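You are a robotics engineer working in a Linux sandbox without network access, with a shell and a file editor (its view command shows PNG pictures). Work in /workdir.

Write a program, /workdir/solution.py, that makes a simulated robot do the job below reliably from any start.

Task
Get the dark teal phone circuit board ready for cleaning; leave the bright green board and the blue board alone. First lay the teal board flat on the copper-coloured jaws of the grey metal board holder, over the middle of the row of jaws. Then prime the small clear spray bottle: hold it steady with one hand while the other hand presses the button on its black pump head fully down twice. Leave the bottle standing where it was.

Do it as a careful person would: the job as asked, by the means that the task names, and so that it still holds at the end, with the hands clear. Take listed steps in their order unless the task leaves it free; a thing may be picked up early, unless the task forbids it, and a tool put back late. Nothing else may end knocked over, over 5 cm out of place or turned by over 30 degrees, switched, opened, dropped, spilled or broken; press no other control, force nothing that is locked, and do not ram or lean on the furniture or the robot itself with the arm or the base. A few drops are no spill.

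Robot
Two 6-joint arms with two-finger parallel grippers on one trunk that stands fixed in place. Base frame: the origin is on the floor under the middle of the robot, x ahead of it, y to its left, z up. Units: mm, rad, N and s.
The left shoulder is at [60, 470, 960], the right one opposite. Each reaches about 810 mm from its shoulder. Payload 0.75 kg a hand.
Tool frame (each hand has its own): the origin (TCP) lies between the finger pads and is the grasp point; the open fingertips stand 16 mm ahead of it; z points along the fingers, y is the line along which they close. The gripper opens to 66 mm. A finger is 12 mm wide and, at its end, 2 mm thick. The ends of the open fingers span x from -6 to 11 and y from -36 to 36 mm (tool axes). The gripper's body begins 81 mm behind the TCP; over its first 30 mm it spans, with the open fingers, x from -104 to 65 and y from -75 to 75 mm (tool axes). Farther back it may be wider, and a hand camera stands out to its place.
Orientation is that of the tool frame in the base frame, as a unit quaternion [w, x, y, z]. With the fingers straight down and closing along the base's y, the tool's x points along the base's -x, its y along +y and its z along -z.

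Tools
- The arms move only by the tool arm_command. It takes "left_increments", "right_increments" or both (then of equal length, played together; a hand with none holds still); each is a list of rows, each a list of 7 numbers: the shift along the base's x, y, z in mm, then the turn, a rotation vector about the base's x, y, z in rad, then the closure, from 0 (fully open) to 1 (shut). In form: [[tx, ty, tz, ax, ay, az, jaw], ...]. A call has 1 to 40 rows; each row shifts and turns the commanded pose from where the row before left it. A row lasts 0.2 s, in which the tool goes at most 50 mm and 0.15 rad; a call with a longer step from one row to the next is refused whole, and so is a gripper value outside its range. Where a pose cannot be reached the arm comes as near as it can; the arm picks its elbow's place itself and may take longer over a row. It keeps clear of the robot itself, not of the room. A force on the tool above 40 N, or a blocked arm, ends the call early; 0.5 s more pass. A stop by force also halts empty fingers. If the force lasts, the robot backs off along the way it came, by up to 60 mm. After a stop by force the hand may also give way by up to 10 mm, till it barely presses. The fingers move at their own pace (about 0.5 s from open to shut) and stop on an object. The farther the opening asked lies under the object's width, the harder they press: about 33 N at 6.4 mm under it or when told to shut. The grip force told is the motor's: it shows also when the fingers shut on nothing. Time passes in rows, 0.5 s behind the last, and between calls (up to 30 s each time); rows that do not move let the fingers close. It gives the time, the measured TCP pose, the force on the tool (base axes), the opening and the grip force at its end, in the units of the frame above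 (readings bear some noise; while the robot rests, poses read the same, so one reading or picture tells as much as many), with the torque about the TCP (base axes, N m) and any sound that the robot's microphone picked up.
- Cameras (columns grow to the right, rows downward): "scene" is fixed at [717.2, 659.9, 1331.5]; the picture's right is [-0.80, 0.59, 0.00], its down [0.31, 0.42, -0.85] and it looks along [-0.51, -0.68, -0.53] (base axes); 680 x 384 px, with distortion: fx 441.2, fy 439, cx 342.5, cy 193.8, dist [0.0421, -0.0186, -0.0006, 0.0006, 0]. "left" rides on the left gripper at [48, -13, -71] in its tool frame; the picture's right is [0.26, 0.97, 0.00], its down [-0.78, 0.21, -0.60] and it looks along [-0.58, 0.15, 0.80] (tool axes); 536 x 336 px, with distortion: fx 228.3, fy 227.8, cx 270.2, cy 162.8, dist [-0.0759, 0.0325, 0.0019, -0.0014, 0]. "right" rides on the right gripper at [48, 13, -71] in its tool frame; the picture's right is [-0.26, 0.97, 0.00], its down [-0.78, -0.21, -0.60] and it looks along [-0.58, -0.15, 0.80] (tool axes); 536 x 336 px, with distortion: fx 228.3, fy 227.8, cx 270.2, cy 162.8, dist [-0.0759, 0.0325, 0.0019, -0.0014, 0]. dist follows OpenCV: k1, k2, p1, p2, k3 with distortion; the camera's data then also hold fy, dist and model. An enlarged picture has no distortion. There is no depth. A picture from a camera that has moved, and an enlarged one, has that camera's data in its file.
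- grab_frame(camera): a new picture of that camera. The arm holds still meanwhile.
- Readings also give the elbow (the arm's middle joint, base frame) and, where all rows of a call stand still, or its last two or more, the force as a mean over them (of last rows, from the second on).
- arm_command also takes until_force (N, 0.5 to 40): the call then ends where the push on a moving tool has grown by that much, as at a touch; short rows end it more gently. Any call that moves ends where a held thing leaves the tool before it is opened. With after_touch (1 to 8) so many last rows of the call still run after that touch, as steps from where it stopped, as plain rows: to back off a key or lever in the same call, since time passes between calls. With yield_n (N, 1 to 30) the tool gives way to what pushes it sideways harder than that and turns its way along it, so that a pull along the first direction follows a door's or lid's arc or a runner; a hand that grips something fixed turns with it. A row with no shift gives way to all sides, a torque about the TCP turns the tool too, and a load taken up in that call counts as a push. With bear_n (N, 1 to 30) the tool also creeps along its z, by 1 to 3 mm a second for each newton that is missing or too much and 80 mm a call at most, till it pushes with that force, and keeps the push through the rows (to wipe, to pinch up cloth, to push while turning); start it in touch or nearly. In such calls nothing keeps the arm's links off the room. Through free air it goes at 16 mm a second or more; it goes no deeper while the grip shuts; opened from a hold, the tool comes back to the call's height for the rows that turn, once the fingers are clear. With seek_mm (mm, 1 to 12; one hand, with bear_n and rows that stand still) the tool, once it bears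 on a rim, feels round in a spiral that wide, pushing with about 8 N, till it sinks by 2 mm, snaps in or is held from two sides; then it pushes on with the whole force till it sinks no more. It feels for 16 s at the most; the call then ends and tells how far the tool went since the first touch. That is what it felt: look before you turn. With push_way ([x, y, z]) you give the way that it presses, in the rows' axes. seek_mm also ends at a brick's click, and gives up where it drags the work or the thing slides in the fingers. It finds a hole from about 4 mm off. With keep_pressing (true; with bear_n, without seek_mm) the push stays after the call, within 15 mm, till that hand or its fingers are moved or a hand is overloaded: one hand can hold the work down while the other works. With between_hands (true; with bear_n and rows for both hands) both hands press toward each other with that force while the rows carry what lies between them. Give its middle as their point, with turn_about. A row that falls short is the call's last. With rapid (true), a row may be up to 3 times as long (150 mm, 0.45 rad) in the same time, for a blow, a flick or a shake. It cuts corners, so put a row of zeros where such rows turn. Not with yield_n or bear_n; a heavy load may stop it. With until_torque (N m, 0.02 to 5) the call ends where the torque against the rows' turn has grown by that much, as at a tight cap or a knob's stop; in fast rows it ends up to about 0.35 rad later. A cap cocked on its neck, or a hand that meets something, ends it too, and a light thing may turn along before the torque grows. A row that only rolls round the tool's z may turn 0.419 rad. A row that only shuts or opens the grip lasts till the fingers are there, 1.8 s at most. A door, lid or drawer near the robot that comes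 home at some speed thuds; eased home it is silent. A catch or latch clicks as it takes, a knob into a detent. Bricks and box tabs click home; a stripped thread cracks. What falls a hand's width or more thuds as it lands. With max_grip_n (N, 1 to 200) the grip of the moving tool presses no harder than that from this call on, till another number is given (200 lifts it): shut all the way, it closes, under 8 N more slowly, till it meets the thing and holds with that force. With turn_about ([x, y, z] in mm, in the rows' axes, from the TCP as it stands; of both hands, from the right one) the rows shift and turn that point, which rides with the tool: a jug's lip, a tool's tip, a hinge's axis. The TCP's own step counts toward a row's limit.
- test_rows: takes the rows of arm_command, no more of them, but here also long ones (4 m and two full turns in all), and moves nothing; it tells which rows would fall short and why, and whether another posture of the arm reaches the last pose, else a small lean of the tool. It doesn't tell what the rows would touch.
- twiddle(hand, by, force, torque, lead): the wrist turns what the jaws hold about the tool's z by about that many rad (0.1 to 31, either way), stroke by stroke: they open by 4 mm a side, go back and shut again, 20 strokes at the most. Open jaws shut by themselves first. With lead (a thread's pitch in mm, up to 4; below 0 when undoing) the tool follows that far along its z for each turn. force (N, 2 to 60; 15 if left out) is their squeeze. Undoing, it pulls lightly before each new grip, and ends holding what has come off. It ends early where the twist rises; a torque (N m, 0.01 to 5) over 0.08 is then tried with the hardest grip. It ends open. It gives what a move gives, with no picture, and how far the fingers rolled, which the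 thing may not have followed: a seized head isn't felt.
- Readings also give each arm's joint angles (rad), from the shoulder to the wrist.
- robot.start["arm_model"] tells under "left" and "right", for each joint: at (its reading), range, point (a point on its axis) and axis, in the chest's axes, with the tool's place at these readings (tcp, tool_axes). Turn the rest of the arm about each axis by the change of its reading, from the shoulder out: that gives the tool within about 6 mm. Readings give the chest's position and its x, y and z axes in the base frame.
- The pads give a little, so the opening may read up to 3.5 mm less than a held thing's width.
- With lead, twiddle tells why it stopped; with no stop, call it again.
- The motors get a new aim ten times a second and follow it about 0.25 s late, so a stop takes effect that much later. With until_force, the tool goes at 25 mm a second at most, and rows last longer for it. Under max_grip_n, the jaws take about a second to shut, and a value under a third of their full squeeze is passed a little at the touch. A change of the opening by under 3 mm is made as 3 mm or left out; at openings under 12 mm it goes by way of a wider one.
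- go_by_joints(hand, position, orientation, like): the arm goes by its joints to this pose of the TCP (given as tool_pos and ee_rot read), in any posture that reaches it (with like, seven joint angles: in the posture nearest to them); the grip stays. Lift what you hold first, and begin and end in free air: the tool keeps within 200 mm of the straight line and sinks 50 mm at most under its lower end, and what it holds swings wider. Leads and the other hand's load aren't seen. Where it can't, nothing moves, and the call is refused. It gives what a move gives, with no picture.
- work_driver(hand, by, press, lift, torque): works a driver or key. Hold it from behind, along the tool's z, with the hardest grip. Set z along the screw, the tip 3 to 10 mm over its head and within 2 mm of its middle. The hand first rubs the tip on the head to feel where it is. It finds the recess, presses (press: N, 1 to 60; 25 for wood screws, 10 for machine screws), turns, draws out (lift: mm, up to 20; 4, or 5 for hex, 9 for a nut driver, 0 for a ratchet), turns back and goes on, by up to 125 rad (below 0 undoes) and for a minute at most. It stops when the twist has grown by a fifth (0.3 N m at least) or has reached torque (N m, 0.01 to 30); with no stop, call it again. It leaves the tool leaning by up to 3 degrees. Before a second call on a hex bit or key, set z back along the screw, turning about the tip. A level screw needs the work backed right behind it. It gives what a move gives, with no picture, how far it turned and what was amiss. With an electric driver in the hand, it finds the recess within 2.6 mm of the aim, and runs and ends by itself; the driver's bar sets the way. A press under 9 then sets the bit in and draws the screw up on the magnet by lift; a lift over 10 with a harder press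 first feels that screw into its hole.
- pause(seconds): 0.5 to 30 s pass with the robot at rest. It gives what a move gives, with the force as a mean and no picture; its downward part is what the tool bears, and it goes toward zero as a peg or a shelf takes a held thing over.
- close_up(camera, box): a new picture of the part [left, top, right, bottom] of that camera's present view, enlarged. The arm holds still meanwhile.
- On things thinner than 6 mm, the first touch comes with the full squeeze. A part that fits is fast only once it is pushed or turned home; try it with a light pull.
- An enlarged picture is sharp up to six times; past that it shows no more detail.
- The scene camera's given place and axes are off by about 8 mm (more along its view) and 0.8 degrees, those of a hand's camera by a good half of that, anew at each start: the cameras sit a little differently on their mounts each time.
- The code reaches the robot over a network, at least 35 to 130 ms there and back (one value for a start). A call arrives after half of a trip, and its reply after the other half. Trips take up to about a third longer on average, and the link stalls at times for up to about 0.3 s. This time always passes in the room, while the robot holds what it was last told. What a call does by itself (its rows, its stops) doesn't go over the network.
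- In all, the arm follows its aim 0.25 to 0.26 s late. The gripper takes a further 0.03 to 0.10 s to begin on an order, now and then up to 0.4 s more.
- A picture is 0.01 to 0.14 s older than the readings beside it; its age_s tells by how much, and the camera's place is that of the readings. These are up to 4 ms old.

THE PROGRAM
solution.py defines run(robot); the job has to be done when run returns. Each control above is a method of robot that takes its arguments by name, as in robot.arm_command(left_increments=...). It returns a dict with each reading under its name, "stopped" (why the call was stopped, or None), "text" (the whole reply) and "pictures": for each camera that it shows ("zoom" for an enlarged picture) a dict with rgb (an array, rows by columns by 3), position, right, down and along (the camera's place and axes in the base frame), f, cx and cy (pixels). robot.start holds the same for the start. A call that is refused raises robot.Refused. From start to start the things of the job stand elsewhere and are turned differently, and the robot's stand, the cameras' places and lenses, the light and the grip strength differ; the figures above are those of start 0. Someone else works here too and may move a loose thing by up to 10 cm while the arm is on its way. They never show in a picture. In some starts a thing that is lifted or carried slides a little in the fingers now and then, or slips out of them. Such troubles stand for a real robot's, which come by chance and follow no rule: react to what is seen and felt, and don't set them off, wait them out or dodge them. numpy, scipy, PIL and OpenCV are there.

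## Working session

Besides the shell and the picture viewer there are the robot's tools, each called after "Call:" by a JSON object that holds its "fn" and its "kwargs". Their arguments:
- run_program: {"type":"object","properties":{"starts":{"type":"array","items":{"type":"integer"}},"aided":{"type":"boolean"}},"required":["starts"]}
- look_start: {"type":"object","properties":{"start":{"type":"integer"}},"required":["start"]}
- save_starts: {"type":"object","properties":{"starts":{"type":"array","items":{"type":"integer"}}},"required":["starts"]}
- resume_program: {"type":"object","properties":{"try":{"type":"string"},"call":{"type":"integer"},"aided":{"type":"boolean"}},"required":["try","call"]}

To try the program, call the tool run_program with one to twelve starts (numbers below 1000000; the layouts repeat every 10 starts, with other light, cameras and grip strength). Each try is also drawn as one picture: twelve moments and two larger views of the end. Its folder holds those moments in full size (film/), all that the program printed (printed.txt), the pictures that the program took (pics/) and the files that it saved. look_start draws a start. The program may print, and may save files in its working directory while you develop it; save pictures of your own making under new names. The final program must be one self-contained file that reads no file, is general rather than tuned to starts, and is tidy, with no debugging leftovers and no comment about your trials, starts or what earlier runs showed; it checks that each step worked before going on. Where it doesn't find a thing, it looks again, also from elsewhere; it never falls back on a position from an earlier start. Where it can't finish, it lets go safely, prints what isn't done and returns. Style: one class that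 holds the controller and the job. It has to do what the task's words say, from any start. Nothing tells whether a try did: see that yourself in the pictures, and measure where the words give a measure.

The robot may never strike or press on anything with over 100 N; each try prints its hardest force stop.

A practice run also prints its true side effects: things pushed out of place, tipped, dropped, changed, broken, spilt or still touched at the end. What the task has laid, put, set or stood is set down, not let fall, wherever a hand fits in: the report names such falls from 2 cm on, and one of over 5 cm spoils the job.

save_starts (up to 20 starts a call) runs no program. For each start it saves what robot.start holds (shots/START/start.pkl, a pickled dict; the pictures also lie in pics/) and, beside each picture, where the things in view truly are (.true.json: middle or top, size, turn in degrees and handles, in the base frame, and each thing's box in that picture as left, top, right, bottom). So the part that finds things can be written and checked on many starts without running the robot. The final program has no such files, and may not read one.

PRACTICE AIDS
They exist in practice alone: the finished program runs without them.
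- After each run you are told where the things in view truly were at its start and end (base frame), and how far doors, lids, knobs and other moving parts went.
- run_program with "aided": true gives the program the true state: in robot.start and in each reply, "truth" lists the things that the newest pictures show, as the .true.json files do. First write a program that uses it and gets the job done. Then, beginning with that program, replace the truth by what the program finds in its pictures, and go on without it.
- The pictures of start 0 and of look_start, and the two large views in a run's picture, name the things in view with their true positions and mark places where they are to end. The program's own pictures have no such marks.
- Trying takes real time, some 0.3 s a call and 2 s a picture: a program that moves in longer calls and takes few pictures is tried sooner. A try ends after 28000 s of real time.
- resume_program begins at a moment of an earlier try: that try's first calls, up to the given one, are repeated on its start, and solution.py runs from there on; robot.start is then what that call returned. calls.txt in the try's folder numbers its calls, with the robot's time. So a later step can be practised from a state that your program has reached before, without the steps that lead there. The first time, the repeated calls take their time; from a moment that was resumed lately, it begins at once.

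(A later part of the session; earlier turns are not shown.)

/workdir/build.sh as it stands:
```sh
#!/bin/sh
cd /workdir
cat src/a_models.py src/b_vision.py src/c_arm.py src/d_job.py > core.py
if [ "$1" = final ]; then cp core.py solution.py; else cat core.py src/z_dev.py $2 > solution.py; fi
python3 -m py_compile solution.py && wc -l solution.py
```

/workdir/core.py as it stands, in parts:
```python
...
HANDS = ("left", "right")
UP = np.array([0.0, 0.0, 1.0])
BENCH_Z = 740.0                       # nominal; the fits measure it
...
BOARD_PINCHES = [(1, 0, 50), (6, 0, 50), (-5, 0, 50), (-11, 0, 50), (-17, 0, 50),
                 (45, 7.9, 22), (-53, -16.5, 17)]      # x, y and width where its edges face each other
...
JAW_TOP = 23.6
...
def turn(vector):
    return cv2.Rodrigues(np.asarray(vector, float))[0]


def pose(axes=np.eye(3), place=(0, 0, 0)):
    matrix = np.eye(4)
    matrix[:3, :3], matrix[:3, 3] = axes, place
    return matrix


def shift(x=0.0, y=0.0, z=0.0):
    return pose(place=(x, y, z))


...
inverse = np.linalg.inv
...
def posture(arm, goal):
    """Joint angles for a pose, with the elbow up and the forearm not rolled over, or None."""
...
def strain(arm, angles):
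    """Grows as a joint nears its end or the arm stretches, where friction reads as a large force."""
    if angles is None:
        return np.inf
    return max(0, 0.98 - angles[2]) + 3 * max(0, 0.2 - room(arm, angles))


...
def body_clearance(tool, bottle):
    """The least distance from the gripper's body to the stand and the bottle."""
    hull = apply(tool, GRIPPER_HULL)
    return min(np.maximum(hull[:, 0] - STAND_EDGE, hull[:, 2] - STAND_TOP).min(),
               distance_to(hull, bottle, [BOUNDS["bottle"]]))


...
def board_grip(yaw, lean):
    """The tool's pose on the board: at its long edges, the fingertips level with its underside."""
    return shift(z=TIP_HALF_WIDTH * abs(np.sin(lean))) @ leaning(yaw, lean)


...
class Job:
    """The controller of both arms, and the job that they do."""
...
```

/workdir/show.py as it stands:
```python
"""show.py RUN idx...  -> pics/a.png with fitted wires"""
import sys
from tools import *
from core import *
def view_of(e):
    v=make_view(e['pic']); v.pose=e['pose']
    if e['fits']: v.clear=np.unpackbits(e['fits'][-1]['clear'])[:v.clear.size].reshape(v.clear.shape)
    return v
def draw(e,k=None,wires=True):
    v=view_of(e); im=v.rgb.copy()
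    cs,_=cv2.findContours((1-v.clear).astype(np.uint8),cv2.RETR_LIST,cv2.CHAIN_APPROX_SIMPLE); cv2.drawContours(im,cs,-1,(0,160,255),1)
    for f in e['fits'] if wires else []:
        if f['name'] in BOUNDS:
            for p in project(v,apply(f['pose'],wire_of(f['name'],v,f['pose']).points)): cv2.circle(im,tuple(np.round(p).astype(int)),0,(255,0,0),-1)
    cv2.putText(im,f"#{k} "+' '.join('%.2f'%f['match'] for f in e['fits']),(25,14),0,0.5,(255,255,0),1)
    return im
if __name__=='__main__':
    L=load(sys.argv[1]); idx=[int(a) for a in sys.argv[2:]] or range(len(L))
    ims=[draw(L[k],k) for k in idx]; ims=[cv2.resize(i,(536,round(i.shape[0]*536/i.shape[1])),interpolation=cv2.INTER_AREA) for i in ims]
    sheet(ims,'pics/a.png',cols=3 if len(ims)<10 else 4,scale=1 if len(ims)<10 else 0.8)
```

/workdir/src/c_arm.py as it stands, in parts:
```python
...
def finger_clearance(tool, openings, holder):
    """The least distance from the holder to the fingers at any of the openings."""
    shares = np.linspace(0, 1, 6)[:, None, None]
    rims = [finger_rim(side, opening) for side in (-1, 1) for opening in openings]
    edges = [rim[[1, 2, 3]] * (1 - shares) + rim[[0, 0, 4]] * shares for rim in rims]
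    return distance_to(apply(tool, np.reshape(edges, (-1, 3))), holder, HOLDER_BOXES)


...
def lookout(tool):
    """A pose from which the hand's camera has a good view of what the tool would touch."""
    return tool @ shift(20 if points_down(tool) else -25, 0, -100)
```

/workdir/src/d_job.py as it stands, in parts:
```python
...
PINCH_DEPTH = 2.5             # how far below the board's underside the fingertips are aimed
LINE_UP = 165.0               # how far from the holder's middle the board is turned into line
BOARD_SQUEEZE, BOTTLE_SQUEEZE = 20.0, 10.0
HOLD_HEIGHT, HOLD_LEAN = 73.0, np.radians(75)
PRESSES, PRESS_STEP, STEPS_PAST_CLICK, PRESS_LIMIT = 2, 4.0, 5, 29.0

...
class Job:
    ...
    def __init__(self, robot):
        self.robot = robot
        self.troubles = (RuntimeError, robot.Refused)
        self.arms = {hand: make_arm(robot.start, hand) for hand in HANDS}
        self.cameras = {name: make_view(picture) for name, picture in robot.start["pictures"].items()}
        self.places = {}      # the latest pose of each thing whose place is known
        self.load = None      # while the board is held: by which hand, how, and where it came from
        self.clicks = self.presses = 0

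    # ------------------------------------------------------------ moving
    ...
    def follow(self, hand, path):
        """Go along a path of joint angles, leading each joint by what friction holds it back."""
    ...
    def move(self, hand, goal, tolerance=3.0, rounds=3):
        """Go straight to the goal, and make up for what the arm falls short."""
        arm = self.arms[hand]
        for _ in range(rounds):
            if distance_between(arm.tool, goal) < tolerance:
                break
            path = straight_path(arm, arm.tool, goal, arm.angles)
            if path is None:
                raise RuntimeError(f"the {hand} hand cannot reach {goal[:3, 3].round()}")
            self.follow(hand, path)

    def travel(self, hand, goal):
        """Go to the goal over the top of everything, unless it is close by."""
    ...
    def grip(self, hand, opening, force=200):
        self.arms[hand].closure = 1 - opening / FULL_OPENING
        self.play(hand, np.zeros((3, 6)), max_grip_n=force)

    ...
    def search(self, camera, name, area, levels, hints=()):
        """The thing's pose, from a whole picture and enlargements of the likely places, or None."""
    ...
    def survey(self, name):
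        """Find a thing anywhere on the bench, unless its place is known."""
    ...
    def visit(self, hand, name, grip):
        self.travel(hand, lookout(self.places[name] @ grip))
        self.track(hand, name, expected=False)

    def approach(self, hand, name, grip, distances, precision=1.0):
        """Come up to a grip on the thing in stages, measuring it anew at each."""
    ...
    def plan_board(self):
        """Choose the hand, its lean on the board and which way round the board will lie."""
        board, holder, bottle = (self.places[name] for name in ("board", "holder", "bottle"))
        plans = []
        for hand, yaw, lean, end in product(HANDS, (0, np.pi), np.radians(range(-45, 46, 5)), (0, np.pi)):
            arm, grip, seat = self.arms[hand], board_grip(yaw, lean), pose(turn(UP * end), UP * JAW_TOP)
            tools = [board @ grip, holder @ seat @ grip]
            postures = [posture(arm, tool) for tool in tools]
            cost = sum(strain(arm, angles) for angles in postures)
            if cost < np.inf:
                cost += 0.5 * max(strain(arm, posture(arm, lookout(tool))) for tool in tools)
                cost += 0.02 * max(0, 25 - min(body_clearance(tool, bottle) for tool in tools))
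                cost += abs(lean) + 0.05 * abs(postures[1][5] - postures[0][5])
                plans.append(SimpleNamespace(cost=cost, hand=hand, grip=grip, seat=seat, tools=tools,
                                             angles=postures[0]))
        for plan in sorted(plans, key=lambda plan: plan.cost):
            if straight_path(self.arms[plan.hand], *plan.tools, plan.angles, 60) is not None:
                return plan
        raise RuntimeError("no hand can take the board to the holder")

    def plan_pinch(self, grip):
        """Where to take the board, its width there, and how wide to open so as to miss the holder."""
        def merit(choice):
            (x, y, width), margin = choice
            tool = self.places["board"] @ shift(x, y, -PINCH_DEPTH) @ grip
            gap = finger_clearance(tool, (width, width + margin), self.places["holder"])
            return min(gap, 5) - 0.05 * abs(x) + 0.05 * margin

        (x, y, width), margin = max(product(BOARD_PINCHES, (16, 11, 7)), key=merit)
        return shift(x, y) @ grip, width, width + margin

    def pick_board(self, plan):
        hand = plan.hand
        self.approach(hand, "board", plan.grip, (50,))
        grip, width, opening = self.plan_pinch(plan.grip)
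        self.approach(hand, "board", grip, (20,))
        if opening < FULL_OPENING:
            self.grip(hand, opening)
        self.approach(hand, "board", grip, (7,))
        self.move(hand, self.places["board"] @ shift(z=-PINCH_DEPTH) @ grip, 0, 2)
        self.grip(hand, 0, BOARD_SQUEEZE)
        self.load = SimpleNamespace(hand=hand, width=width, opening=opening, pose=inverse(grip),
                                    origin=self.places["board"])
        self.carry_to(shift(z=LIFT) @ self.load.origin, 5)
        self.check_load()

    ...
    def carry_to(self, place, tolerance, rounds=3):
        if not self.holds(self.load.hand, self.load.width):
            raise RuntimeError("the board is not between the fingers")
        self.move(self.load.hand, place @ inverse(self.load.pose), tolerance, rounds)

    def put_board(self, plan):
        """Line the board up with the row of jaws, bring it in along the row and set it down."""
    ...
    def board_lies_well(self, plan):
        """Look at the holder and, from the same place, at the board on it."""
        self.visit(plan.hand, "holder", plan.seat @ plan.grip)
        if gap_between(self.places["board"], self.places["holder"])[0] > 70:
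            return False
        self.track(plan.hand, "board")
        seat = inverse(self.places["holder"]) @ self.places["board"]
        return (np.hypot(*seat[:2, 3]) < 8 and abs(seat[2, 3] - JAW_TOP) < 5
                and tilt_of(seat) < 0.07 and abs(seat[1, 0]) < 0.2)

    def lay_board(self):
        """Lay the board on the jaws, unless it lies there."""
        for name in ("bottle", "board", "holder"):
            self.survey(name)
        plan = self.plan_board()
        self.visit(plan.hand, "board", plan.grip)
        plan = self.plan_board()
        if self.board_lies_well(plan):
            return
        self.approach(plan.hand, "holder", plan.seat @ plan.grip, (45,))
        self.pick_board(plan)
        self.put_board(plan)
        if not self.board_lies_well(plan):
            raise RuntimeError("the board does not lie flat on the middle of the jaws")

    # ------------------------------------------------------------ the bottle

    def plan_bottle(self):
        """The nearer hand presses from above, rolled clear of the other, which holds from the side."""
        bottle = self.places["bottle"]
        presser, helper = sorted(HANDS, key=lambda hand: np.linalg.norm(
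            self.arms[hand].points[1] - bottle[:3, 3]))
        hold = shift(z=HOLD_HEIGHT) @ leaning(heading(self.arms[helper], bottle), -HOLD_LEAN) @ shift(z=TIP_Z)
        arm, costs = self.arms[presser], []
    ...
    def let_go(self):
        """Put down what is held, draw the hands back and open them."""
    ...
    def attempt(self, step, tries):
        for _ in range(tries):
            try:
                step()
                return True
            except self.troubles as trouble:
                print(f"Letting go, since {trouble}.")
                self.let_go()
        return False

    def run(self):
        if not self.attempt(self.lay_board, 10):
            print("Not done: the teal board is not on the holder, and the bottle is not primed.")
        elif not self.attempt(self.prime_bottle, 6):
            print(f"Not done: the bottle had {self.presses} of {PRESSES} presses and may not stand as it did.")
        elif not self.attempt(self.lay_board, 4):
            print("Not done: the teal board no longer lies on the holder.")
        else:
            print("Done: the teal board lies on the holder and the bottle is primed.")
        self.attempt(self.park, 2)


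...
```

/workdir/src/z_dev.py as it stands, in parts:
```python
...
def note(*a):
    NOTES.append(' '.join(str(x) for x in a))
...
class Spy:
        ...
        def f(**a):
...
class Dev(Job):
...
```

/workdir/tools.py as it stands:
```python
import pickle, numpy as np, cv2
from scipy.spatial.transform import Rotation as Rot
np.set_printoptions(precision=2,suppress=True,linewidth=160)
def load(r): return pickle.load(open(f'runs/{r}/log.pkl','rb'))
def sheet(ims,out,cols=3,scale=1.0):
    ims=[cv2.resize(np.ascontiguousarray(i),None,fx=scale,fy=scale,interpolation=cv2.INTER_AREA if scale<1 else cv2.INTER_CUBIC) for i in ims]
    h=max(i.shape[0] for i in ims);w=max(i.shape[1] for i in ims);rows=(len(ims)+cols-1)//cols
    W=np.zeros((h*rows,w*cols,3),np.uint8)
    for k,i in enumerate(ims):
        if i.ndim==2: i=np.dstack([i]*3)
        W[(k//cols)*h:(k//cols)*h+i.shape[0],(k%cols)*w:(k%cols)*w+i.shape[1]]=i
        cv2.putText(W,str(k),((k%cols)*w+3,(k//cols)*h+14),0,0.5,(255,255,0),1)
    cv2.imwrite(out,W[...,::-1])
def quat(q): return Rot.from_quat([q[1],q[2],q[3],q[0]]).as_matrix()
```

```bash
cd /workdir && grep -h -B1 "SEAT" runs/01[0-4]_start*/notes.txt | grep -v '^--' | paste - - | awk '$0 !~ /SEAT False \[ *-?[0-9]{2,3}\./' | sed -E 's/\[[^]]*\]\/\[[^]]*\] d \[[^]]*\]\/\[[^]]*\]//' | cut -c1-140; python3 show.py 014_start25 43 44 46 47
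```

```text
  #21 left board n 13 match 0.85 shown 1.00 	 SEAT True [-0.4 -1.1 25.4] tilt 1.3 yaw -0.4
  #41 left board n 13 match 0.88 shown 1.00 	 SEAT True [-0.7 -1.1 25.5] tilt 1.5 yaw -0.3
  #21 left board n 13 match 0.86 shown 1.00 	 SEAT True [ 0.1  1.1 25.3] tilt 1.4 yaw -0.3
  #41 left board n 13 match 0.83 shown 1.00 	 SEAT True [-0.   1.  25.6] tilt 1.6 yaw -0.2
  #21 left board n 13 match 0.92 shown 1.00 	 SEAT True [ 1.1  1.  26.9] tilt 0.8 yaw 0.5
  #42 left board n 13 match 0.87 shown 1.00 	 SEAT True [ 0.1  0.9 25.8] tilt 1.6 yaw 0.3
  #21 left board n 13 match 0.82 shown 1.00 	 SEAT True [-0.2  1.4 25.9] tilt 2.4 yaw 0.6
  #21 left board n 13 match 0.94 shown 0.98 	 SEAT True [ 1.6  1.8 25.7] tilt 1.0 yaw 0.3
  #50 left board n 13 match 0.95 shown 1.00 	 SEAT True [ 2.2  2.  26. ] tilt 1.2 yaw 0.2
  #30 left board n 13 match 0.82 shown 1.00 	 SEAT True [-1.6  0.9 25.6] tilt 1.5 yaw -0.5
  #48 left board n 13 match 0.87 shown 1.00 	 SEAT True [-1.8  0.9 25.5] tilt 1.6 yaw -0.4
  #29 left board n 13 match 0.83 shown 1.00 	 SEAT True [-1.2  0.4 26. ] tilt 1.8 yaw 0.1
  #47 left board n 13 match 0.64 shown 1.00 	 SEAT True [ 0.4  0.7 27.4] tilt 3.2 yaw 0.5
  #21 left board n 13 match 0.95 shown 1.00 	 SEAT True [ 1.4  1.3 25.2] tilt 0.9 yaw 0.2
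  #39 left board n 13 match 0.96 shown 0.99 	 SEAT True [ 1.4  1.3 25.1] tilt 1.1 yaw 0.1
```

View /workdir/pics/a.png

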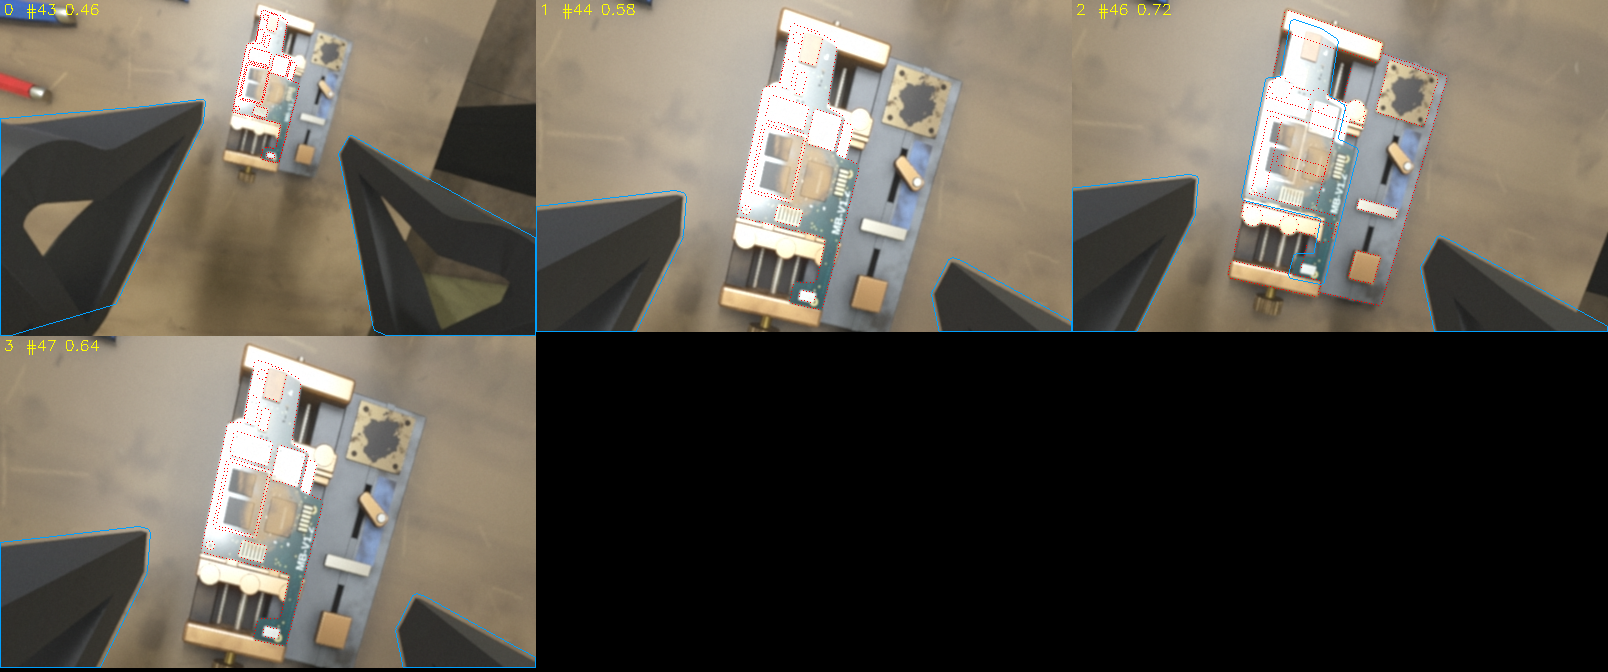

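```bash
cd /workdir && mkdir -p old/src_014 && cp src/*.py old/src_014/ && python3 - <<'E'
import re
p='src/d_job.py'; s=open(p).read()
def rep(a,b,cnt=1):
    global s
    assert s.count(a)==cnt,(a,s.count(a)); s=s.replace(a,b)
rep('''BOARD_SQUEEZE, BOTTLE_SQUEEZE = 20.0, 10.0''','''BEARING = 12.0                # an upward force beyond what friction alone reads as
BOARD_SQUEEZE, BOTTLE_SQUEEZE = 20.0, 10.0''')
rep("2, 4.0, 5, 29.0","2, 4.0, 5, 32.0")
rep('''        self.clicks = self.presses = 0
''','''        self.side = 0         # -1, 0 or 1: each new attempt looks and leans from another side
        self.clicks = self.presses = 0
''')
rep('''        """Go straight to the goal, and make up for what the arm falls short."""''','''        """Go straight to the goal, and make up for what the arm falls short, unless it has landed."""''')
rep('''            self.follow(hand, path)

    def travel''','''            if self.follow(hand, path)[hand + "_contact_force"][2] > BEARING:
                break

    def travel''')
rep('''        self.travel(hand, lookout(self.places[name] @ grip))
''','''        self.travel(hand, lookout(self.places[name] @ grip) @ shift(y=40 * self.side))
''')
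rep('''cost += abs(lean) + 0.05''','''cost += abs(lean - 0.2 * self.side) + 0.05''')
a=s.index('    def plan_pinch'); b=s.index('    def pick_board')
s=s[:a]+'''    def plan_pinch(self, grip):
        """Where to take the board, its width there, and how wide to open so as to miss the holder.

        On a board that slopes from edge to edge, the upper finger is sent deeper,
        since the lower one may land on the bench early.
        """
        board, holder = self.places["board"], self.places["holder"]
        slope = board[:3, 1] @ holder[:3, 2]
        roll = np.sign(slope) * np.clip(abs(slope) - 0.05, 0, 0.08)
        choices = []
        for (x, y, width), margin in product(BOARD_PINCHES, (16, 11, 7)):
            pinch = pose(turn([-roll, 0, 0]), (x, y, -abs(roll) * width / 2)) @ grip
            gap = finger_clearance(board @ shift(z=-PINCH_DEPTH) @ pinch, (width, width + margin), holder)
            merit = min(gap, 5) - 0.05 * abs(x - 10 * self.side) + 0.05 * margin
            choices.append((merit, pinch, width, width + margin))
        return max(choices, key=lambda choice: choice[0])[1:]

'''+s[b:]
a=s.index('    def lay_board'); b=s.index('    # ------------------------------------------------------------ the bottle')
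s=s[:a]+'''    def find_board(self):
        """Measure the board with the hand that would carry it, and give the plan for that."""
        for name in ("bottle", "board", "holder"):
            self.survey(name)
        plan = self.plan_board()
        self.visit(plan.hand, "board", plan.grip)
        return self.plan_board()

    def check_board(self):
        if not self.board_lies_well(self.find_board()):
            raise RuntimeError("the board does not lie flat on the middle of the jaws")

    def lay_board(self):
        """Lay the board on the jaws, unless it lies there."""
        plan = self.find_board()
        if not self.board_lies_well(plan):
            self.approach(plan.hand, "holder", plan.seat @ plan.grip, (45,))
            self.pick_board(plan)
            self.put_board(plan)
            self.check_board()

'''+s[b:]
rep('''        for _ in range(tries):
            try:
''','''        for number in range(tries):
            self.side = (0, 1, -1)[number % 3]
            try:
''')
rep('''        elif not self.attempt(self.lay_board, 4):''','''        elif not (self.attempt(self.check_board, 3) or self.attempt(self.lay_board, 4)):''')
rep("abs(seat[2, 3] - JAW_TOP) < 5","abs(seat[2, 3] - JAW_TOP) < 6")
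open(p,'w').write(s)
E
cat > src/exp3.py <<'E'

DROPS = DROPLIST
def _run(self):
    self.attempt(self.find_board, 3)
    for (x, y, z, yaw) in DROPS:
        def drop():
            plan = self.find_board()
            self.board_lies_well(plan)
            self.approach(plan.hand, "holder", plan.seat @ plan.grip, (45,))
            self.pick_board(plan)
            arm = self.arms[plan.hand]
            here = arm.tool @ self.load.pose
            high = self.places['holder'] @ shift(x, y, 17) @ plan.seat @ pose(turn(UP * np.radians(yaw)))
            self.carry_to(shift(z=max(0, (high - here)[2, 3])) @ here, 5, 2)
            self.carry_to(high, 4, 2)
            self.carry_to(shift(z=z - 17) @ high, 4, 2)
            note('DROP', (x, y, z, yaw))
            here = arm.tool @ self.load.pose
            self.grip(plan.hand, self.load.opening)
            self.load, self.places["board"] = None, shift(z=BENCH_Z + JAW_TOP / 2 - here[2, 3]) @ here
            self.let_go()
        if not self.attempt(drop, 5): note('FAILED to repick'); return
    note('RESULT', self.attempt(self.lay_board, 6))
Dev.run = _run
E
sed 's/DROPLIST/[(-98,-85,6,0),(-75,0,10,0),(-40,0,12,0),(0,22,12,0),(0,-25,12,0),(-105,0,10,0)]/' src/exp3.py > /tmp/e.py && ./build.sh dev /tmp/e.py
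```

```text
1170 solution.py
```

Call:
{"fn": "run_program", "kwargs": {"starts": [30,27]}}

```text
start 30: the program ran to its end; ended at 332 s after 220 calls; force stops 0; side effects: none; picture: runs/015_start30/film.png
truly, at the start (base frame, mm): phone mainboard middle [354.0, 294.0, 742.0], turned 97.0 degrees; board holder jaws top [521.0, 100.0, 760.0], turned -90.0 degrees; small spray bottle middle [480.0, -50.0, 792.0], turned -90.0 degrees; spray button middle [480.0, -50.0, 865.0], slid to -0.0 (shut 0.0, open 4.0); spray pump head middle [480.0, -50.0, 800.0], turned -90.0 degrees; chip clamp lever middle [469.0, 83.0, 757.0], turned to 0.0 degrees (shut 0.0, open 80.0); chip clamp slider middle [473.0, 146.0, 757.0], slid to 0.0 (shut 0.0, open 20.0); right holder jaw middle [521.0, 71.0, 757.0], slid to -0.0 (shut -4.0, open 16.0); circuit board holder middle [501.0, 100.0, 752.0], turned -90.0 degrees; left holder jaw middle [521.0, 129.0, 757.0], slid to 0.0 (shut -4.0, open 16.0); holder screw knob middle [521.0, 143.0, 751.0], turned to 0.0 degrees (shut -480.0, open 1920.0)
truly, at the end (base frame, mm): phone mainboard middle [572.0, 101.0, 749.0], turned 82.0 degrees; board holder jaws top [522.0, 100.0, 760.0], turned -90.0 degrees; small spray bottle middle [480.0, -50.0, 792.0], turned -90.0 degrees; spray button middle [480.0, -50.0, 865.0], slid to -0.0 (shut 0.0, open 4.0); left holder jaw middle [522.0, 129.0, 757.0], slid to 0.0 (shut -4.0, open 16.0); holder screw knob middle [522.0, 143.0, 751.0], turned to 0.0 degrees (shut -480.0, open 1920.0); chip clamp slider middle [474.0, 146.0, 757.0], slid to 0.0 (shut 0.0, open 20.0); right holder jaw middle [522.0, 70.0, 757.0], slid to 0.0 (shut -4.0, open 16.0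); circuit board holder middle [501.0, 100.0, 752.0], turned -90.0 degrees; chip clamp lever middle [470.0, 83.0, 757.0], turned to 0.0 degrees (shut 0.0, open 80.0); spray pump head middle [480.0, -50.0, 800.0], turned -90.0 degrees; flat precision screwdriver middle [756.0, 94.0, 746.0], turned 14.0 degrees; cross precision screwdriver middle [771.0, 140.0, 746.0], turned -6.0 degrees; cotton swab middle [726.0, 268.0, 742.0], turned -96.0 degrees; cotton swab middle [761.0, 300.0, 742.0], turned -66.0 degrees; microfibre cloth middle [703.0, -52.0, 743.0], its own corners [[605.0, 41.0, 743.0], [609.0, -145.0, 743.0], [795.0, -142.0, 743.0], [791.0, 44.0, 743.0]], 100% lying open
truly, parts that move: spray button slides from 0 (shut) to 4 (open) mm: -0 at the start, -0 to -0 on the way, -0 at the end; chip clamp lever turns from 0 (shut) to 80 (open) degrees: 0 at the start, 0 to 0 on the way, 0 at the end; chip clamp slider slides from 0 (shut) to 20 (open) mm: 0 at the start, 0 to 0 on the way, 0 at the end; right holder jaw slides from -4 (shut) to 16 (open) mm: -0 at the start, -0 to -0 on the way, 0 at the end; left holder jaw slides from -4 (shut) to 16 (open) mm: 0 at the start, 0 to 0 on the way, 0 at the end; holder screw knob turns from -480 (shut) to 1920 (open) degrees: 0 at the start, 0 to 0 on the way, 0 at the end
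Letting go, since the board has moved.
Letting go, since a move was stopped: stopped in row 4 (left hand): the held thing left the tool; the commanded pose is now the measured one.
Letting go, since a move was stopped: stopped in row 9 (left hand): the held thing left the tool; the commanded pose is now the measured one.
Letting go, since no hand can take the board to the holder.
Letting go, since no hand can take the board to the holder.
Letting go, since no hand can take the board to the holder.
Letting go, since no hand can take the board to the holder.
Letting go, since no hand can take the board to the holder.

start 27: the program ran to its end; ended at 313 s after 223 calls; force stops 0; side effects: none; picture: runs/015_start27/film.png
truly, at the start (base frame, mm): phone mainboard middle [307.0, 279.0, 742.0], turned -34.0 degrees; board holder jaws top [421.0, 100.0, 760.0], turned -90.0 degrees; small spray bottle middle [380.0, -50.0, 792.0], turned -90.0 degrees; spray button middle [380.0, -50.0, 865.0], slid to -0.0 (shut 0.0, open 4.0); spray pump head middle [380.0, -50.0, 800.0], turned -90.0 degrees; chip clamp lever middle [369.0, 83.0, 757.0], turned to 0.0 degrees (shut 0.0, open 80.0); right holder jaw middle [421.0, 71.0, 757.0], slid to -0.0 (shut -4.0, open 16.0); circuit board holder middle [401.0, 100.0, 752.0], turned -90.0 degrees; left holder jaw middle [421.0, 129.0, 757.0], slid to 0.0 (shut -4.0, open 16.0); chip clamp slider middle [373.0, 146.0, 757.0], slid to 0.0 (shut 0.0, open 20.0); holder screw knob middle [421.0, 143.0, 751.0], turned to 0.0 degrees (shut -480.0, open 1920.0); microfibre cloth middle [603.0, -52.0, 743.0], its own corners [[505.0, 41.0, 743.0], [509.0, -145.0, 743.0], [695.0, -142.0, 743.0], [691.0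, 44.0, 743.0]], 100% lying open; phone mainboard middle [535.0, -266.0, 746.0], turned -89.0 degrees; board tray middle [565.0, -265.0, 747.0], turned -88.0 degrees; cotton swab middle [588.0, 330.0, 742.0], turned -138.0 degrees; phone mainboard middle [600.0, -264.0, 746.0], turned -86.0 degrees
truly, at the end (base frame, mm): phone mainboard middle [421.0, 100.0, 766.0], turned 89.0 degrees; board holder jaws top [422.0, 100.0, 760.0], turned -90.0 degrees; small spray bottle middle [380.0, -50.0, 792.0], turned -90.0 degrees; spray button middle [380.0, -50.0, 865.0], slid to -0.0 (shut 0.0, open 4.0); right holder jaw middle [422.0, 71.0, 757.0], slid to -0.0 (shut -4.0, open 16.0); chip clamp lever middle [370.0, 84.0, 757.0], turned to 0.0 degrees (shut 0.0, open 80.0); left holder jaw middle [422.0, 129.0, 757.0], slid to -0.0 (shut -4.0, open 16.0); circuit board holder middle [401.0, 100.0, 752.0], turned -90.0 degrees; spray pump head middle [380.0, -50.0, 800.0], turned -90.0 degrees; holder screw knob middle [422.0, 143.0, 751.0], turned to -0.0 degrees (shut -480.0, open 1920.0); chip clamp slider middle [374.0, 146.0, 757.0], slid to 0.0 (shut 0.0, open 20.0); flat precision screwdriver middle [656.0, 94.0, 746.0], turned 14.0 degrees; microfibre cloth middle [603.0, -52.0, 743.0], its own corners [[505.0, 41.0, 743.0], [509.0, -145.0, 743.0], [695.0, -142.0, 743.0], [691.0, 44.0, 743.0]], 100% lying open; cross precision screwdriver middle [671.0, 140.0, 746.0], turned -6.0 degrees; cotton swab middle [661.0, 300.0, 742.0], turned -66.0 degrees; phone mainboard middle [535.0, -266.0, 746.0], turned -89.0 degrees
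truly, parts that move: spray button slides from 0 (shut) to 4 (open) mm: -0 at the start, -0 to -0 on the way, -0 at the end; chip clamp lever turns from 0 (shut) to 80 (open) degrees: 0 at the start, 0 to 0 on the way, 0 at the end; right holder jaw slides from -4 (shut) to 16 (open) mm: -0 at the start, -0 to -0 on the way, -0 at the end; left holder jaw slides from -4 (shut) to 16 (open) mm: 0 at the start, 0 to 0 on the way, -0 at the end; chip clamp slider slides from 0 (shut) to 20 (open) mm: 0 at the start, 0 to 0 on the way, 0 at the end; holder screw knob turns from -480 (shut) to 1920 (open) degrees: 0 at the start, 0 to 0 on the way, -0 at the end
```

```bash
cd /workdir; for s in 30 27; do echo == $s; grep -E "DROP|RECOVER|pinch|SEAT|load w|grip c|plan|RESULT|FAILED|!" runs/015_start$s/notes.txt | cut -c1-170 | uniq; done; tail -30 runs/015_start30/notes.txt | cut -c1-200
```

```text
== 30
 plan left lean -10.0 toolx 1.0 end -1.0
 SEAT False [-197.1 -158.3   -1.9] tilt 1.9 yaw -7.5
 pinch [1. 0.] (50, 66)
 RECOVER RuntimeError: the board has moved ['drop', 'pick_board', 'approach']
 plan left lean -15.0 toolx -1.0 end -1.0
 SEAT False [-146.4 -141.7   -3.7] tilt 0.3 yaw -7.7
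 pinch [6. 0.] (50, 66)
 grip c59 left (0, 20.0) w 49.1 17.5 at [372.8 258.2 756.8]
 load w 49.1 tips in board [  7.9 -25.    0.9   7.9  25.    0.9] lean -14.8
DROP (-98, -85, 6, 0)
 grip c66 left (66,) w 66.0 0.1 at [431.3 211.7 789.3]
 plan left lean -15.0 toolx 1.0 end -1.0
 SEAT False [-96.3 -86.4   5.2] tilt 13.3 yaw -0.6
 pinch [1. 0.] (50, 66)
 grip c92 left (0, 20.0) w 49.0 18.5 at [430.2 198.4 761.6]
 load w 49.0 tips in board [  0.5  25.    1.3   1.  -24.8  -2.4] lean -15.4
   ! 95 arm_command 148.6 stopped in row 4 (left hand): the held thing left the tool; the commanded pose is now the measured one [] F [2.1, -0.7, 0.5] [-4.9, -7.6, -5.6] 
 RECOVER RuntimeError: a move was stopped: stopped in row 4 (left hand): the held thing left the tool; the commanded pose is now the measured one ['drop', 'carry_to', 'mo
 grip c96 left (66,) w 66.0 0.0 at [431.5 200.5 796.4]
 plan left lean -15.0 toolx -1.0 end -1.0
 SEAT False [-101.3  -73.9    4.1] tilt 9.1 yaw 2.0
 pinch [6. 0.] (50, 66)
 grip c122 left (0, 20.0) w 49.0 18.3 at [445.6 211.5 758.7]
 load w 49.0 tips in board [  5.9 -24.6  -5.2   5.   25.2  -1.8] lean -15.0
   ! 126 arm_command 198.8 stopped in row 9 (left hand): the held thing left the tool; the commanded pose is now the measured one [] F [-6.7, 2.9, 0.2] [-4.5, -5.9, -4.4]
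 RECOVER RuntimeError: a move was stopped: stopped in row 9 (left hand): the held thing left the tool; the commanded pose is now the measured one ['drop', 'carry_to', 'mo
 grip c127 left (66,) w 66.0 0.1 at [520.3 191.6 788.7]
 plan left lean -15.0 toolx 1.0 end -1.0
 SEAT False [-77.4 -11.8  22.6] tilt 20.1 yaw -3.3
 pinch [-5.  0.] (50, 66)
 grip c151 left (0, 20.0) w 49.1 18.2 at [511.  178.8 780.3]
 load w 49.1 tips in board [ -6.4  25.   -0.4  -7.  -24.9  -0.6] lean -15.0
DROP (-75, 0, 10, 0)
 grip c156 left (66,) w 66.0 0.1 at [519.8 171.8 790.5]
 plan left lean -15.0 toolx 1.0 end -1.0
 SEAT False [-87.3   0.3  19.6] tilt 18.9 yaw -6.6
 pinch [1. 0.] (50, 66)
 grip c175 left (0, 20.0) w 49.1 18.7 at [522.4 194.  775.8]
 load w 49.1 tips in board [ -0.2  25.   -0.8  -0.5 -25.   -0.9] lean -15.0
DROP (-40, 0, 12, 0)
 grip c180 left (66,) w 66.0 0.1 at [521.  143.7 791.4]
 plan left lean -15.0 toolx 1.0 end -1.0
 SEAT False [-43.7  -0.7  25.6] tilt 3.0 yaw -1.0
 pinch [6. 0.] (50, 61)
 grip c196 left (61,) w 61.0 0.0 at [522.9 160.2 802.6]
 grip c204 left (0, 20.0) w 49.1 19.3 at [522.9 152.2 781.1]
 load w 49.1 tips in board [  5.2  25.1  -1.    5.3 -24.9  -0.7] lean -15.0
DROP (0, 22, 12, 0)
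 grip c210 left (61,) w 61.1 0.1 at [544.4 110.  790.9]
 grip c212 left (66.0,) w 66.0 0.0 at [546.6 121.  827.4]
 plan left lean -25.0 toolx -1.0 end -1.0
 RECOVER RuntimeError: no hand can take the board to the holder ['drop', 'find_board', 'plan_board', 'plan_board']
FAILED to repick
== 27
 plan left lean 0.0 toolx -1.0 end -1.0
 SEAT False [-158.7 -132.9   -2.3] tilt 0.4 yaw 56.0
 pinch [1. 0.] (50, 66)
 grip c32 left (0, 20.0) w 49.2 19.0 at [307.6 270.4 756.4]
 load w 49.2 tips in board [  0.5 -24.9  -0.7   1.   25.1  -0.8] lean 0.2
DROP (-98, -85, 6, 0)
 grip c40 left (66,) w 66.0 0.1 at [345.9 213.2 787.6]
 plan left lean 0.0 toolx -1.0 end -1.0
 SEAT False [-97.3 -91.8   6.5] tilt 15.8 yaw 5.8
 pinch [1. 0.] (50, 66)
 grip c64 left (0, 20.0) w 49.0 19.4 at [340.3 209.6 761.6]
 load w 49.0 tips in board [ -0.3 -24.6  -4.5  -0.1  25.3  -0.6] lean -0.4
DROP (-75, 0, 10, 0)
 grip c71 left (66,) w 66.0 0.1 at [430.4 177.9 790.9]
 plan left lean 0.0 toolx -1.0 end -1.0
 SEAT False [-86.7   2.9  18.2] tilt 18.3 yaw -5.8
 pinch [1. 0.] (50, 66)
 grip c93 left (0, 20.0) w 49.2 19.0 at [432.6 194.1 769.1]
 load w 49.2 tips in board [  1.8 -25.   -3.9   1.8  25.   -4.6] lean -0.1
DROP (-40, 0, 12, 0)
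 grip c98 left (66,) w 66.0 0.0 at [425.7 145.5 788.5]
 plan left lean 0.0 toolx -1.0 end -1.0
 SEAT False [-43.3   5.5  25.7] tilt 2.8 yaw -1.7
 pinch [-53.  -16.5] (17, 33)
 grip c115 left (33,) w 33.1 0.1 at [444.   94.9 804. ]
 grip c120 left (0, 20.0) w 16.3 18.3 at [444.1  94.2 779. ]
 load w 16.3 tips in board [-52.3 -41.3  -5.7 -52.6   8.7  -5.5] lean 0.2
DROP (0, 22, 12, 0)
 grip c127 left (33,) w 33.4 0.2 at [453.   50.  784.2]
 grip c129 left (66.0,) w 66.0 0.1 at [455.4  47.1 824.4]
 plan left lean 0.0 toolx -1.0 end -1.0
 SEAT False [ 1.6 15.2 26.2] tilt 0.6 yaw -0.1
 pinch [1. 0.] (50, 66)
 grip c151 left (0, 20.0) w 49.2 19.5 at [436.  103.2 779.1]
 load w 49.2 tips in board [  0.9 -25.   -2.9   0.8  25.   -3. ] lean 0.1
DROP (0, -25, 12, 0)
 grip c157 left (66,) w 66.0 0.1 at [394.6 107.7 791.1]
 plan left lean 0.0 toolx -1.0 end -1.0
 SEAT False [ -2.8 -27.   24.4] tilt 8.3 yaw -3.2
 pinch [1. 0.] (50, 66)
 grip c179 left (0, 20.0) w 49.0 18.2 at [394.2 106.8 775.4]
 load w 49.0 tips in board [  0.7 -24.4  -7.6   0.8  25.5  -3.6] lean -0.2
DROP (-105, 0, 10, 0)
 grip c185 left (66,) w 66.0 0.0 at [434.4 210.1 785.7]
 plan left lean 0.0 toolx -1.0 end -1.0
 SEAT False [-107.    16.3   -1.2] tilt 0.4 yaw -30.3
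 pinch [6. 0.] (50, 66)
 grip c205 left (0, 20.0) w 49.2 19.3 at [447.5 215.9 756.4]
 load w 49.2 tips in board [  6.3 -25.   -0.9   6.4  25.   -1.1] lean 0.2
 load w 49.2 tips in board [  6.4 -25.   -0.9   6.4  25.   -1. ] lean 0.2
 load w 49.2 tips in board [  6.4 -25.   -0.9   6.4  25.   -1.1] lean 0.2
 grip c216 left (66,) w 66.0 0.1 at [421.3 109.8 780.8]
 plan left lean 0.0 toolx -1.0 end -1.0
 SEAT True [ 0.7 -0.6 25.9] tilt 0.8 yaw 0.4
RESULT True
   c199 t298.4 left rows 3 at [522.7 155.2 788.6] err [ 0.1  0.1 -1.1]/[-0.1  0.   0.5] F [ 23.  -12.1  -6.1]
   c200 t299.6 left rows 3 at [522.4 154.9 790. ] err [-0.2 -0.2  0.3]/[-0.2  0.  -0.4] F [-3.8  2.7 -6.4]
  #72 left board n 13 match 0.92 shown 0.95 [522.7 144.4 766.6]/[ 0.2  4.  92.8] d [ 0.7 -0.2  0.6]/[-0.  -0.1 -0. ]
   c202 t301.2 left rows 3 at [524.6 152.  785.9] err [ 1.6 -0.7  4.8]/[-0.2 -0.6 -0.1] F [-2.5  1.6  5.4]
   c203 t302.4 left rows 3 at [523.2 152.6 781. ] err [ 0.2 -0.1 -0.1]/[-0.  -0.   0.3] F [-5.1  3.8  3.5]
 grip c204 left (0, 20.0) w 49.1 19.3 at [522.9 152.2 781.1]
   c205 t305.5 left rows 4 at [520.4 154.4 794.7] err [-2.7  1.6 -5.9]/[ 0.3  0.6 -0.1] F [-4.5  2.3 -8.6]
   c206 t306.7 left rows 3 at [522.8 153.2 799.1] err [-0.3  0.4 -1.5]/[ 0.3  0.4 -0.1] F [-2.   0.5 -8.6]
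  #73 left board n 13 match 0.95 shown 0.90 [522.7 145.8 784.2]/[ 1.   4.3 92.5] d [0.4 1.  2.2]/[ 0.   0.3 -0.2]
 load w 49.1 tips in board [  5.2  25.1  -1.    5.3 -24.9  -0.7] lean -15.0
   c208 t308.9 left rows 6 at [544.7 110.1 796.2] err [0.8 0.  0.6]/[-0.5 -0.5  0. ] F [-26.6  15.8   1.4]
   c209 t310.1 left rows 3 at [544.4 109.9 790.9] err [ 0.5 -0.2  0.3]/[ 0.3 -0.1 -0.1] F [-25.2  17.2   1.5]
DROP (0, 22, 12, 0)
 grip c210 left (61,) w 61.1 0.1 at [544.4 110.  790.9]
   c211 t312.9 left rows 5 at [545.7 119.8 827. ] err [ 1.  -0.4 -2.6]/[0.2 0.2 0.1] F [ 22.9 -15.2  -6.3]
 grip c212 left (66.0,) w 66.0 0.0 at [546.6 121.  827.4]
 plan left lean -25.0 toolx -1.0 end -1.0
   c213 t318.5 left rows 13 at [517.5 141.9 956.3] err [ 3.4 -2.4  1.3]/[ 0.1  0.2 -0. ] F [-2.4  1.4 -9. ]
   c215 t323.6 left rows 8 at [542.3 136.1 856.9] err [-3.7  0.4 -9.6]/[0.3 1.  0.3] F [-9.1  5.7  2.7]
   c216 t324.8 left rows 3 at [546.7 136.3 862.9] err [ 0.7  0.5 -3.7]/[ 0.2  0.1 -0.3] F [-3.   0.6 -8.2]
  #74 left board n 25 match 0.77 shown 1.00 [568.6 104.1 746.6]/[11.8 15.4 82.6] d [0.62, 0.47, 0.31, 0.27, 0.24]
  #75 left board n 13 match 0.92 shown 1.00 [568.5 104.4 746.8]/[13.1 17.4 82.7] d [-0.1  0.2  0.2]/[-0.3  2.1  0.2]
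 RECOVER RuntimeError: no hand can take the board to the holder ['drop', 'find_board', 'plan_board', 'plan_board']
   c219 t329.0 left rows 6 at [548.7 152.6 899.4] err [ 2.  -0.7  0.1]/[-0.1  0.1  0.3] F [-2.3  0.2 -9.1]
 RECOVER RuntimeError: no hand can take the board to the holder ['drop', 'find_board', 'plan_board', 'plan_board']
   c220 t332.0 left rows 5 at [551.3 168.6 937.3] err [ 2.2 -0.8  1.6]/[-0.1  0.  -0.2] F [-1.8  0.5 -9.9]
 RECOVER RuntimeError: no hand can take the board to the holder ['drop', 'find_board', 'plan_board', 'plan_board']
 RECOVER RuntimeError: no hand can take the board to the holder ['drop', 'find_board', 'plan_board', 'plan_board']
 RECOVER RuntimeError: no hand can take the board to the holder ['drop', 'find_board', 'plan_board', 'plan_board']
FAILED to repick
```

```bash
cd /workdir && cat dbg4.py | head -20; cat > dbg6.py <<'E'
import pickle
from tools import *
from core import *
np.set_printoptions(precision=2,suppress=True)
L=load('015_start30')
last=lambda n:[f['pose'] for e in L for f in e['fits'] if f['name']==n][-1]
class R: start=pickle.load(open('shots/0/start.pkl','rb')); Refused=KeyError
j=Job(R); j.places={n:last(n) for n in ('board','holder','bottle')}
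b,h=j.places['board'],j.places['holder']
print(inverse(h)@b)
slope=b[:3,1]@h[:3,2]
for roll in (0,0.08,0.15,0.2,0.3,0.4):
  for hand in HANDS:
    arm=j.arms[hand]; out=[]
    for lean in range(-45,46,5):
        best=min((strain(arm,posture(arm,b@pose(turn([-np.sign(slope)*roll,0,0]))@board_grip(yaw,np.radians(lean)))) for yaw in (0,np.pi)))
        if best<np.inf: out.append((lean,round(float(best),2)))
    print(roll,hand,out)
E
python3 dbg6.py; python3 show.py 015_start30 74 75
```

```text
from test_scene import *
class R: 
    Refused=KeyError
for s in (0,1,2,3,7):
    R.start=pickle.load(open(f'shots/{s}/start.pkl','rb')); J=Job(R)
    t=json.load(open(f'shots/{s}/pics/000_scene.true.json'))['things']
    o=[x for x in t if x['name']=='small spray bottle'][0]
    B=J.places['bottle']=pose(place=[*o['centre'][:2],740]); t0=time.time(); q=J.plan_bottle(); ra=J.arms['right']
    print(s,'%.1fs'%(time.time()-t0),posture(ra,B@q.press),'lean',np.degrees(np.arccos(-q.press[2,2])).round(),'gap %.0f'%distance_to(apply(q.hold,GRIPPER_HULL),q.press,GRIPPER_BOXES),
      [round(distance_to(apply(q.hold,GRIPPER_HULL),shift(z=132)@leaning(heading(ra,B),0,np.radians(r)),GRIPPER_BOXES)) for r in range(-120,121,15)])
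print(ra.limits)
[[-0.99 -0.15 -0.02 -0.5 ]
 [ 0.14 -0.94  0.32 47.48]
 [-0.06  0.31  0.95  7.64]
 [ 0.    0.    0.    1.  ]]
0 left []
0 right []
0.08 left []
0.08 right []
0.15 left []
0.15 right []
0.2 left []
0.2 right []
0.3 left [(-45, 0.55), (-40, 0.56), (-35, 0.6), (-30, 0.68), (-25, 0.82), (20, 0.97), (25, 0.77), (30, 0.65), (35, 0.58), (40, 0.56), (45, 0.56)]
0.3 right []
0.4 left [(-45, 0.23), (-40, 0.18), (-35, 0.18), (-30, 0.21), (-25, 0.28), (-20, 0.39), (-15, 0.56), (-10, 0.8), (5, 1.05), (10, 0.72), (15, 0.51), (20, 0.36), (25, 0.26), (30, 0.2), (35, 0.18), (40, 0.19), (45, 0.25)]
0.4 right []
```

View /workdir/pics/a.png

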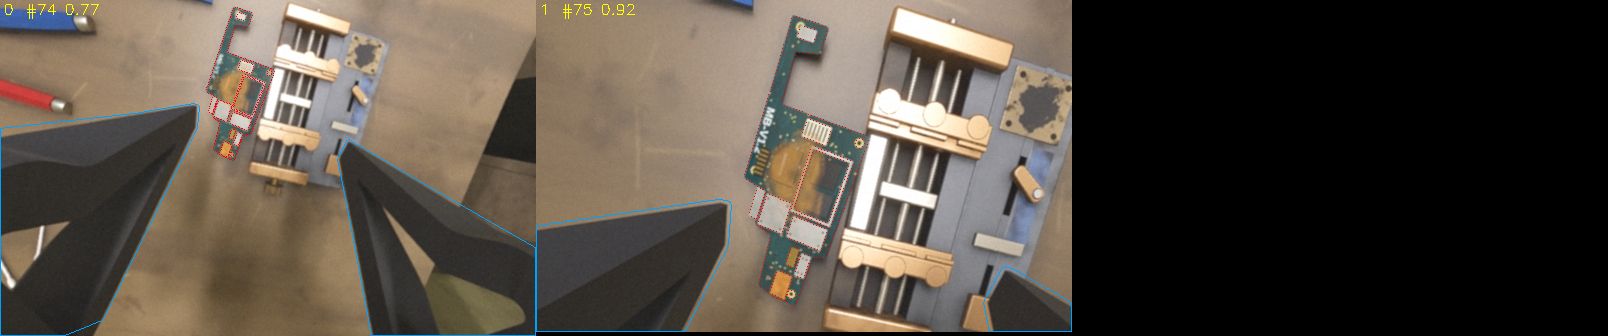

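```bash
cd /workdir && cat > dbg7.py <<'E'
import pickle, json, time
from tools import *
from core import *
from multiprocessing import Pool
np.set_printoptions(precision=2,suppress=True)
def one(s):
    class R: start=pickle.load(open(f'shots/{s}/start.pkl','rb')); Refused=KeyError
    t=json.load(open(f'shots/{s}/pics/000_scene.true.json'))['things']
    g=lambda n:[x for x in t if x['name']==n]
    bt=g('small spray bottle')[0]['centre']; b=max(g('phone mainboard'),key=lambda x:x['centre'][1])
    yaw=[v for k,v in b.items() if 'turn' in k or 'yaw' in k][0]
    j=Job(R); out=[]
    for r,a in [(0,0)]+[(100,a) for a in range(0,360,45)]:
        d=r*np.array([np.cos(np.radians(a)),np.sin(np.radians(a))])
        j.places=dict(bottle=shift(bt[0],bt[1],740),holder=pose(turn(UP*-np.pi/2),(bt[0]+41,bt[1]+150,740)),board=pose(turn(UP*np.radians(yaw)),(*(np.array(b['centre'][:2])+d),741)))
        try:
            p=j.plan_board(); arm=j.arms[p.hand]
            out.append('%s%+03.0f e%.2f c%3.0f'%(p.hand[0],np.degrees(np.arcsin(p.grip[0,2])),min(posture(arm,x)[2] for x in p.tools),min(body_clearance(x,j.places['bottle']) for x in p.tools)))
        except RuntimeError: out.append('   NONE       ')
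    return s,b['centre'][:2],yaw,bt[:2],out
with Pool(4) as P:
    for r in P.map(one,range(10)): print(r[:4]); print('   ',' | '.join(r[4]))
E
time python3 dbg7.py
```

```text
(0, [354.0, 294.0], 97.0, [480.0, -50.0])
    l-10 e0.89 c 46 | l-15 e0.98 c 60 | l-15 e0.98 c 60 | l-10 e0.89 c 46 | l-10 e0.89 c  9 | l-10 e0.89 c-19 | l-10 e0.89 c  9 | l-15 e0.98 c 60 | l-15 e0.98 c 60
(1, [517.0, 237.0], 118.0, [430.0, -100.0])
    l-10 e0.95 c 46 | l-15 e0.98 c 93 | l-10 e0.95 c 46 | l-10 e0.95 c 46 | l-10 e0.95 c 46 | l-10 e0.95 c 46 | l-10 e0.95 c 46 | l-10 e0.95 c 46 | l-15 e0.98 c 93
(2, [523.0, 337.0], 141.0, [480.0, -100.0])
    l-25 e0.93 c111 | l-25 e0.93 c111 | l-25 e0.93 c111 | l-25 e0.93 c111 | l-25 e0.93 c111 | l-25 e0.93 c 88 | l-25 e0.93 c111 | l-25 e0.93 c111 | l-25 e0.93 c111
(3, [275.0, 228.0], -24.0, [380.0, -100.0])
    l-10 e1.25 c 27 | l+00 e1.01 c 21 | l+00 e1.01 c 21 | l-10 e1.25 c 27 | l-45 e1.66 c 11 | l+00 e1.01 c-43 | l-45 e1.53 c 11 | l-10 e1.25 c 27 | l+00 e1.01 c 21
(4, [307.0, 281.0], 178.0, [380.0, -100.0])
    l+00 e1.02 c 21 | l+00 e1.02 c 21 | l+00 e1.02 c 21 | l+00 e1.02 c 21 | l+15 e1.31 c 22 | l+35 e1.57 c 23 | l+15 e1.31 c 22 | l+00 e1.02 c 21 | l+00 e1.02 c 21
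(5, [456.0, 244.0], 25.0, [480.0, -100.0])
    l-25 e0.94 c111 | l+25 e0.91 c 88 | l+25 e0.91 c 88 | l-25 e0.94 c111 | l-25 e0.94 c111 | l-25 e0.94 c111 | l-25 e0.94 c111 | l+25 e0.91 c 88 | l+25 e0.91 c 88
(6, [441.0, 294.0], -143.0, [480.0, -100.0])
    l+25 e0.93 c111 | l-25 e0.91 c 88 | l+25 e0.93 c111 | l+25 e0.93 c111 | l+25 e0.93 c111 | l+25 e0.93 c111 | l+25 e0.93 c111 | l+25 e0.93 c111 | l-25 e0.91 c 88
(7, [307.0, 279.0], -34.0, [380.0, -50.0])
    l+00 e1.30 c 46 | l+00 e1.28 c 21 | l+00 e1.28 c 21 | l+05 e1.36 c 33 | l-35 e1.73 c 22 | l-45 e1.79 c  2 | l-35 e1.73 c 22 | l+00 e1.30 c 46 | l+00 e1.30 c 68
(8, [461.0, 311.0], 20.0, [430.0, -100.0])
    l-10 e0.95 c 46 | l+10 e0.95 c 46 | l+10 e0.95 c 46 | l+10 e0.95 c 46 | l+10 e0.95 c 46 | l-10 e0.95 c 46 | l-10 e0.95 c 46 | l-10 e0.95 c 46 | l+10 e0.95 c 46
(9, [512.0, 283.0], -22.0, [430.0, -100.0])
    l+10 e0.95 c 46 | l+10 e0.95 c 46 | l+10 e0.95 c 46 | l+10 e0.95 c 46 | l+10 e0.95 c 46 | l+10 e0.95 c 46 | l+10 e0.95 c 46 | l+10 e0.95 c 46 | l+10 e0.95 c 46
real	0m53.811s
user	1m44.124s
sys	0m0.164s
```

```bash
cd /workdir && cat > src/exp4.py <<'E'

def _search(self, camera, *a, **k):
    return None if camera == 'scene' else Job.search(self, camera, *a, **k)
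Dev.search = _search
E
./build.sh dev src/exp4.py
```

```text
1150 solution.py
```

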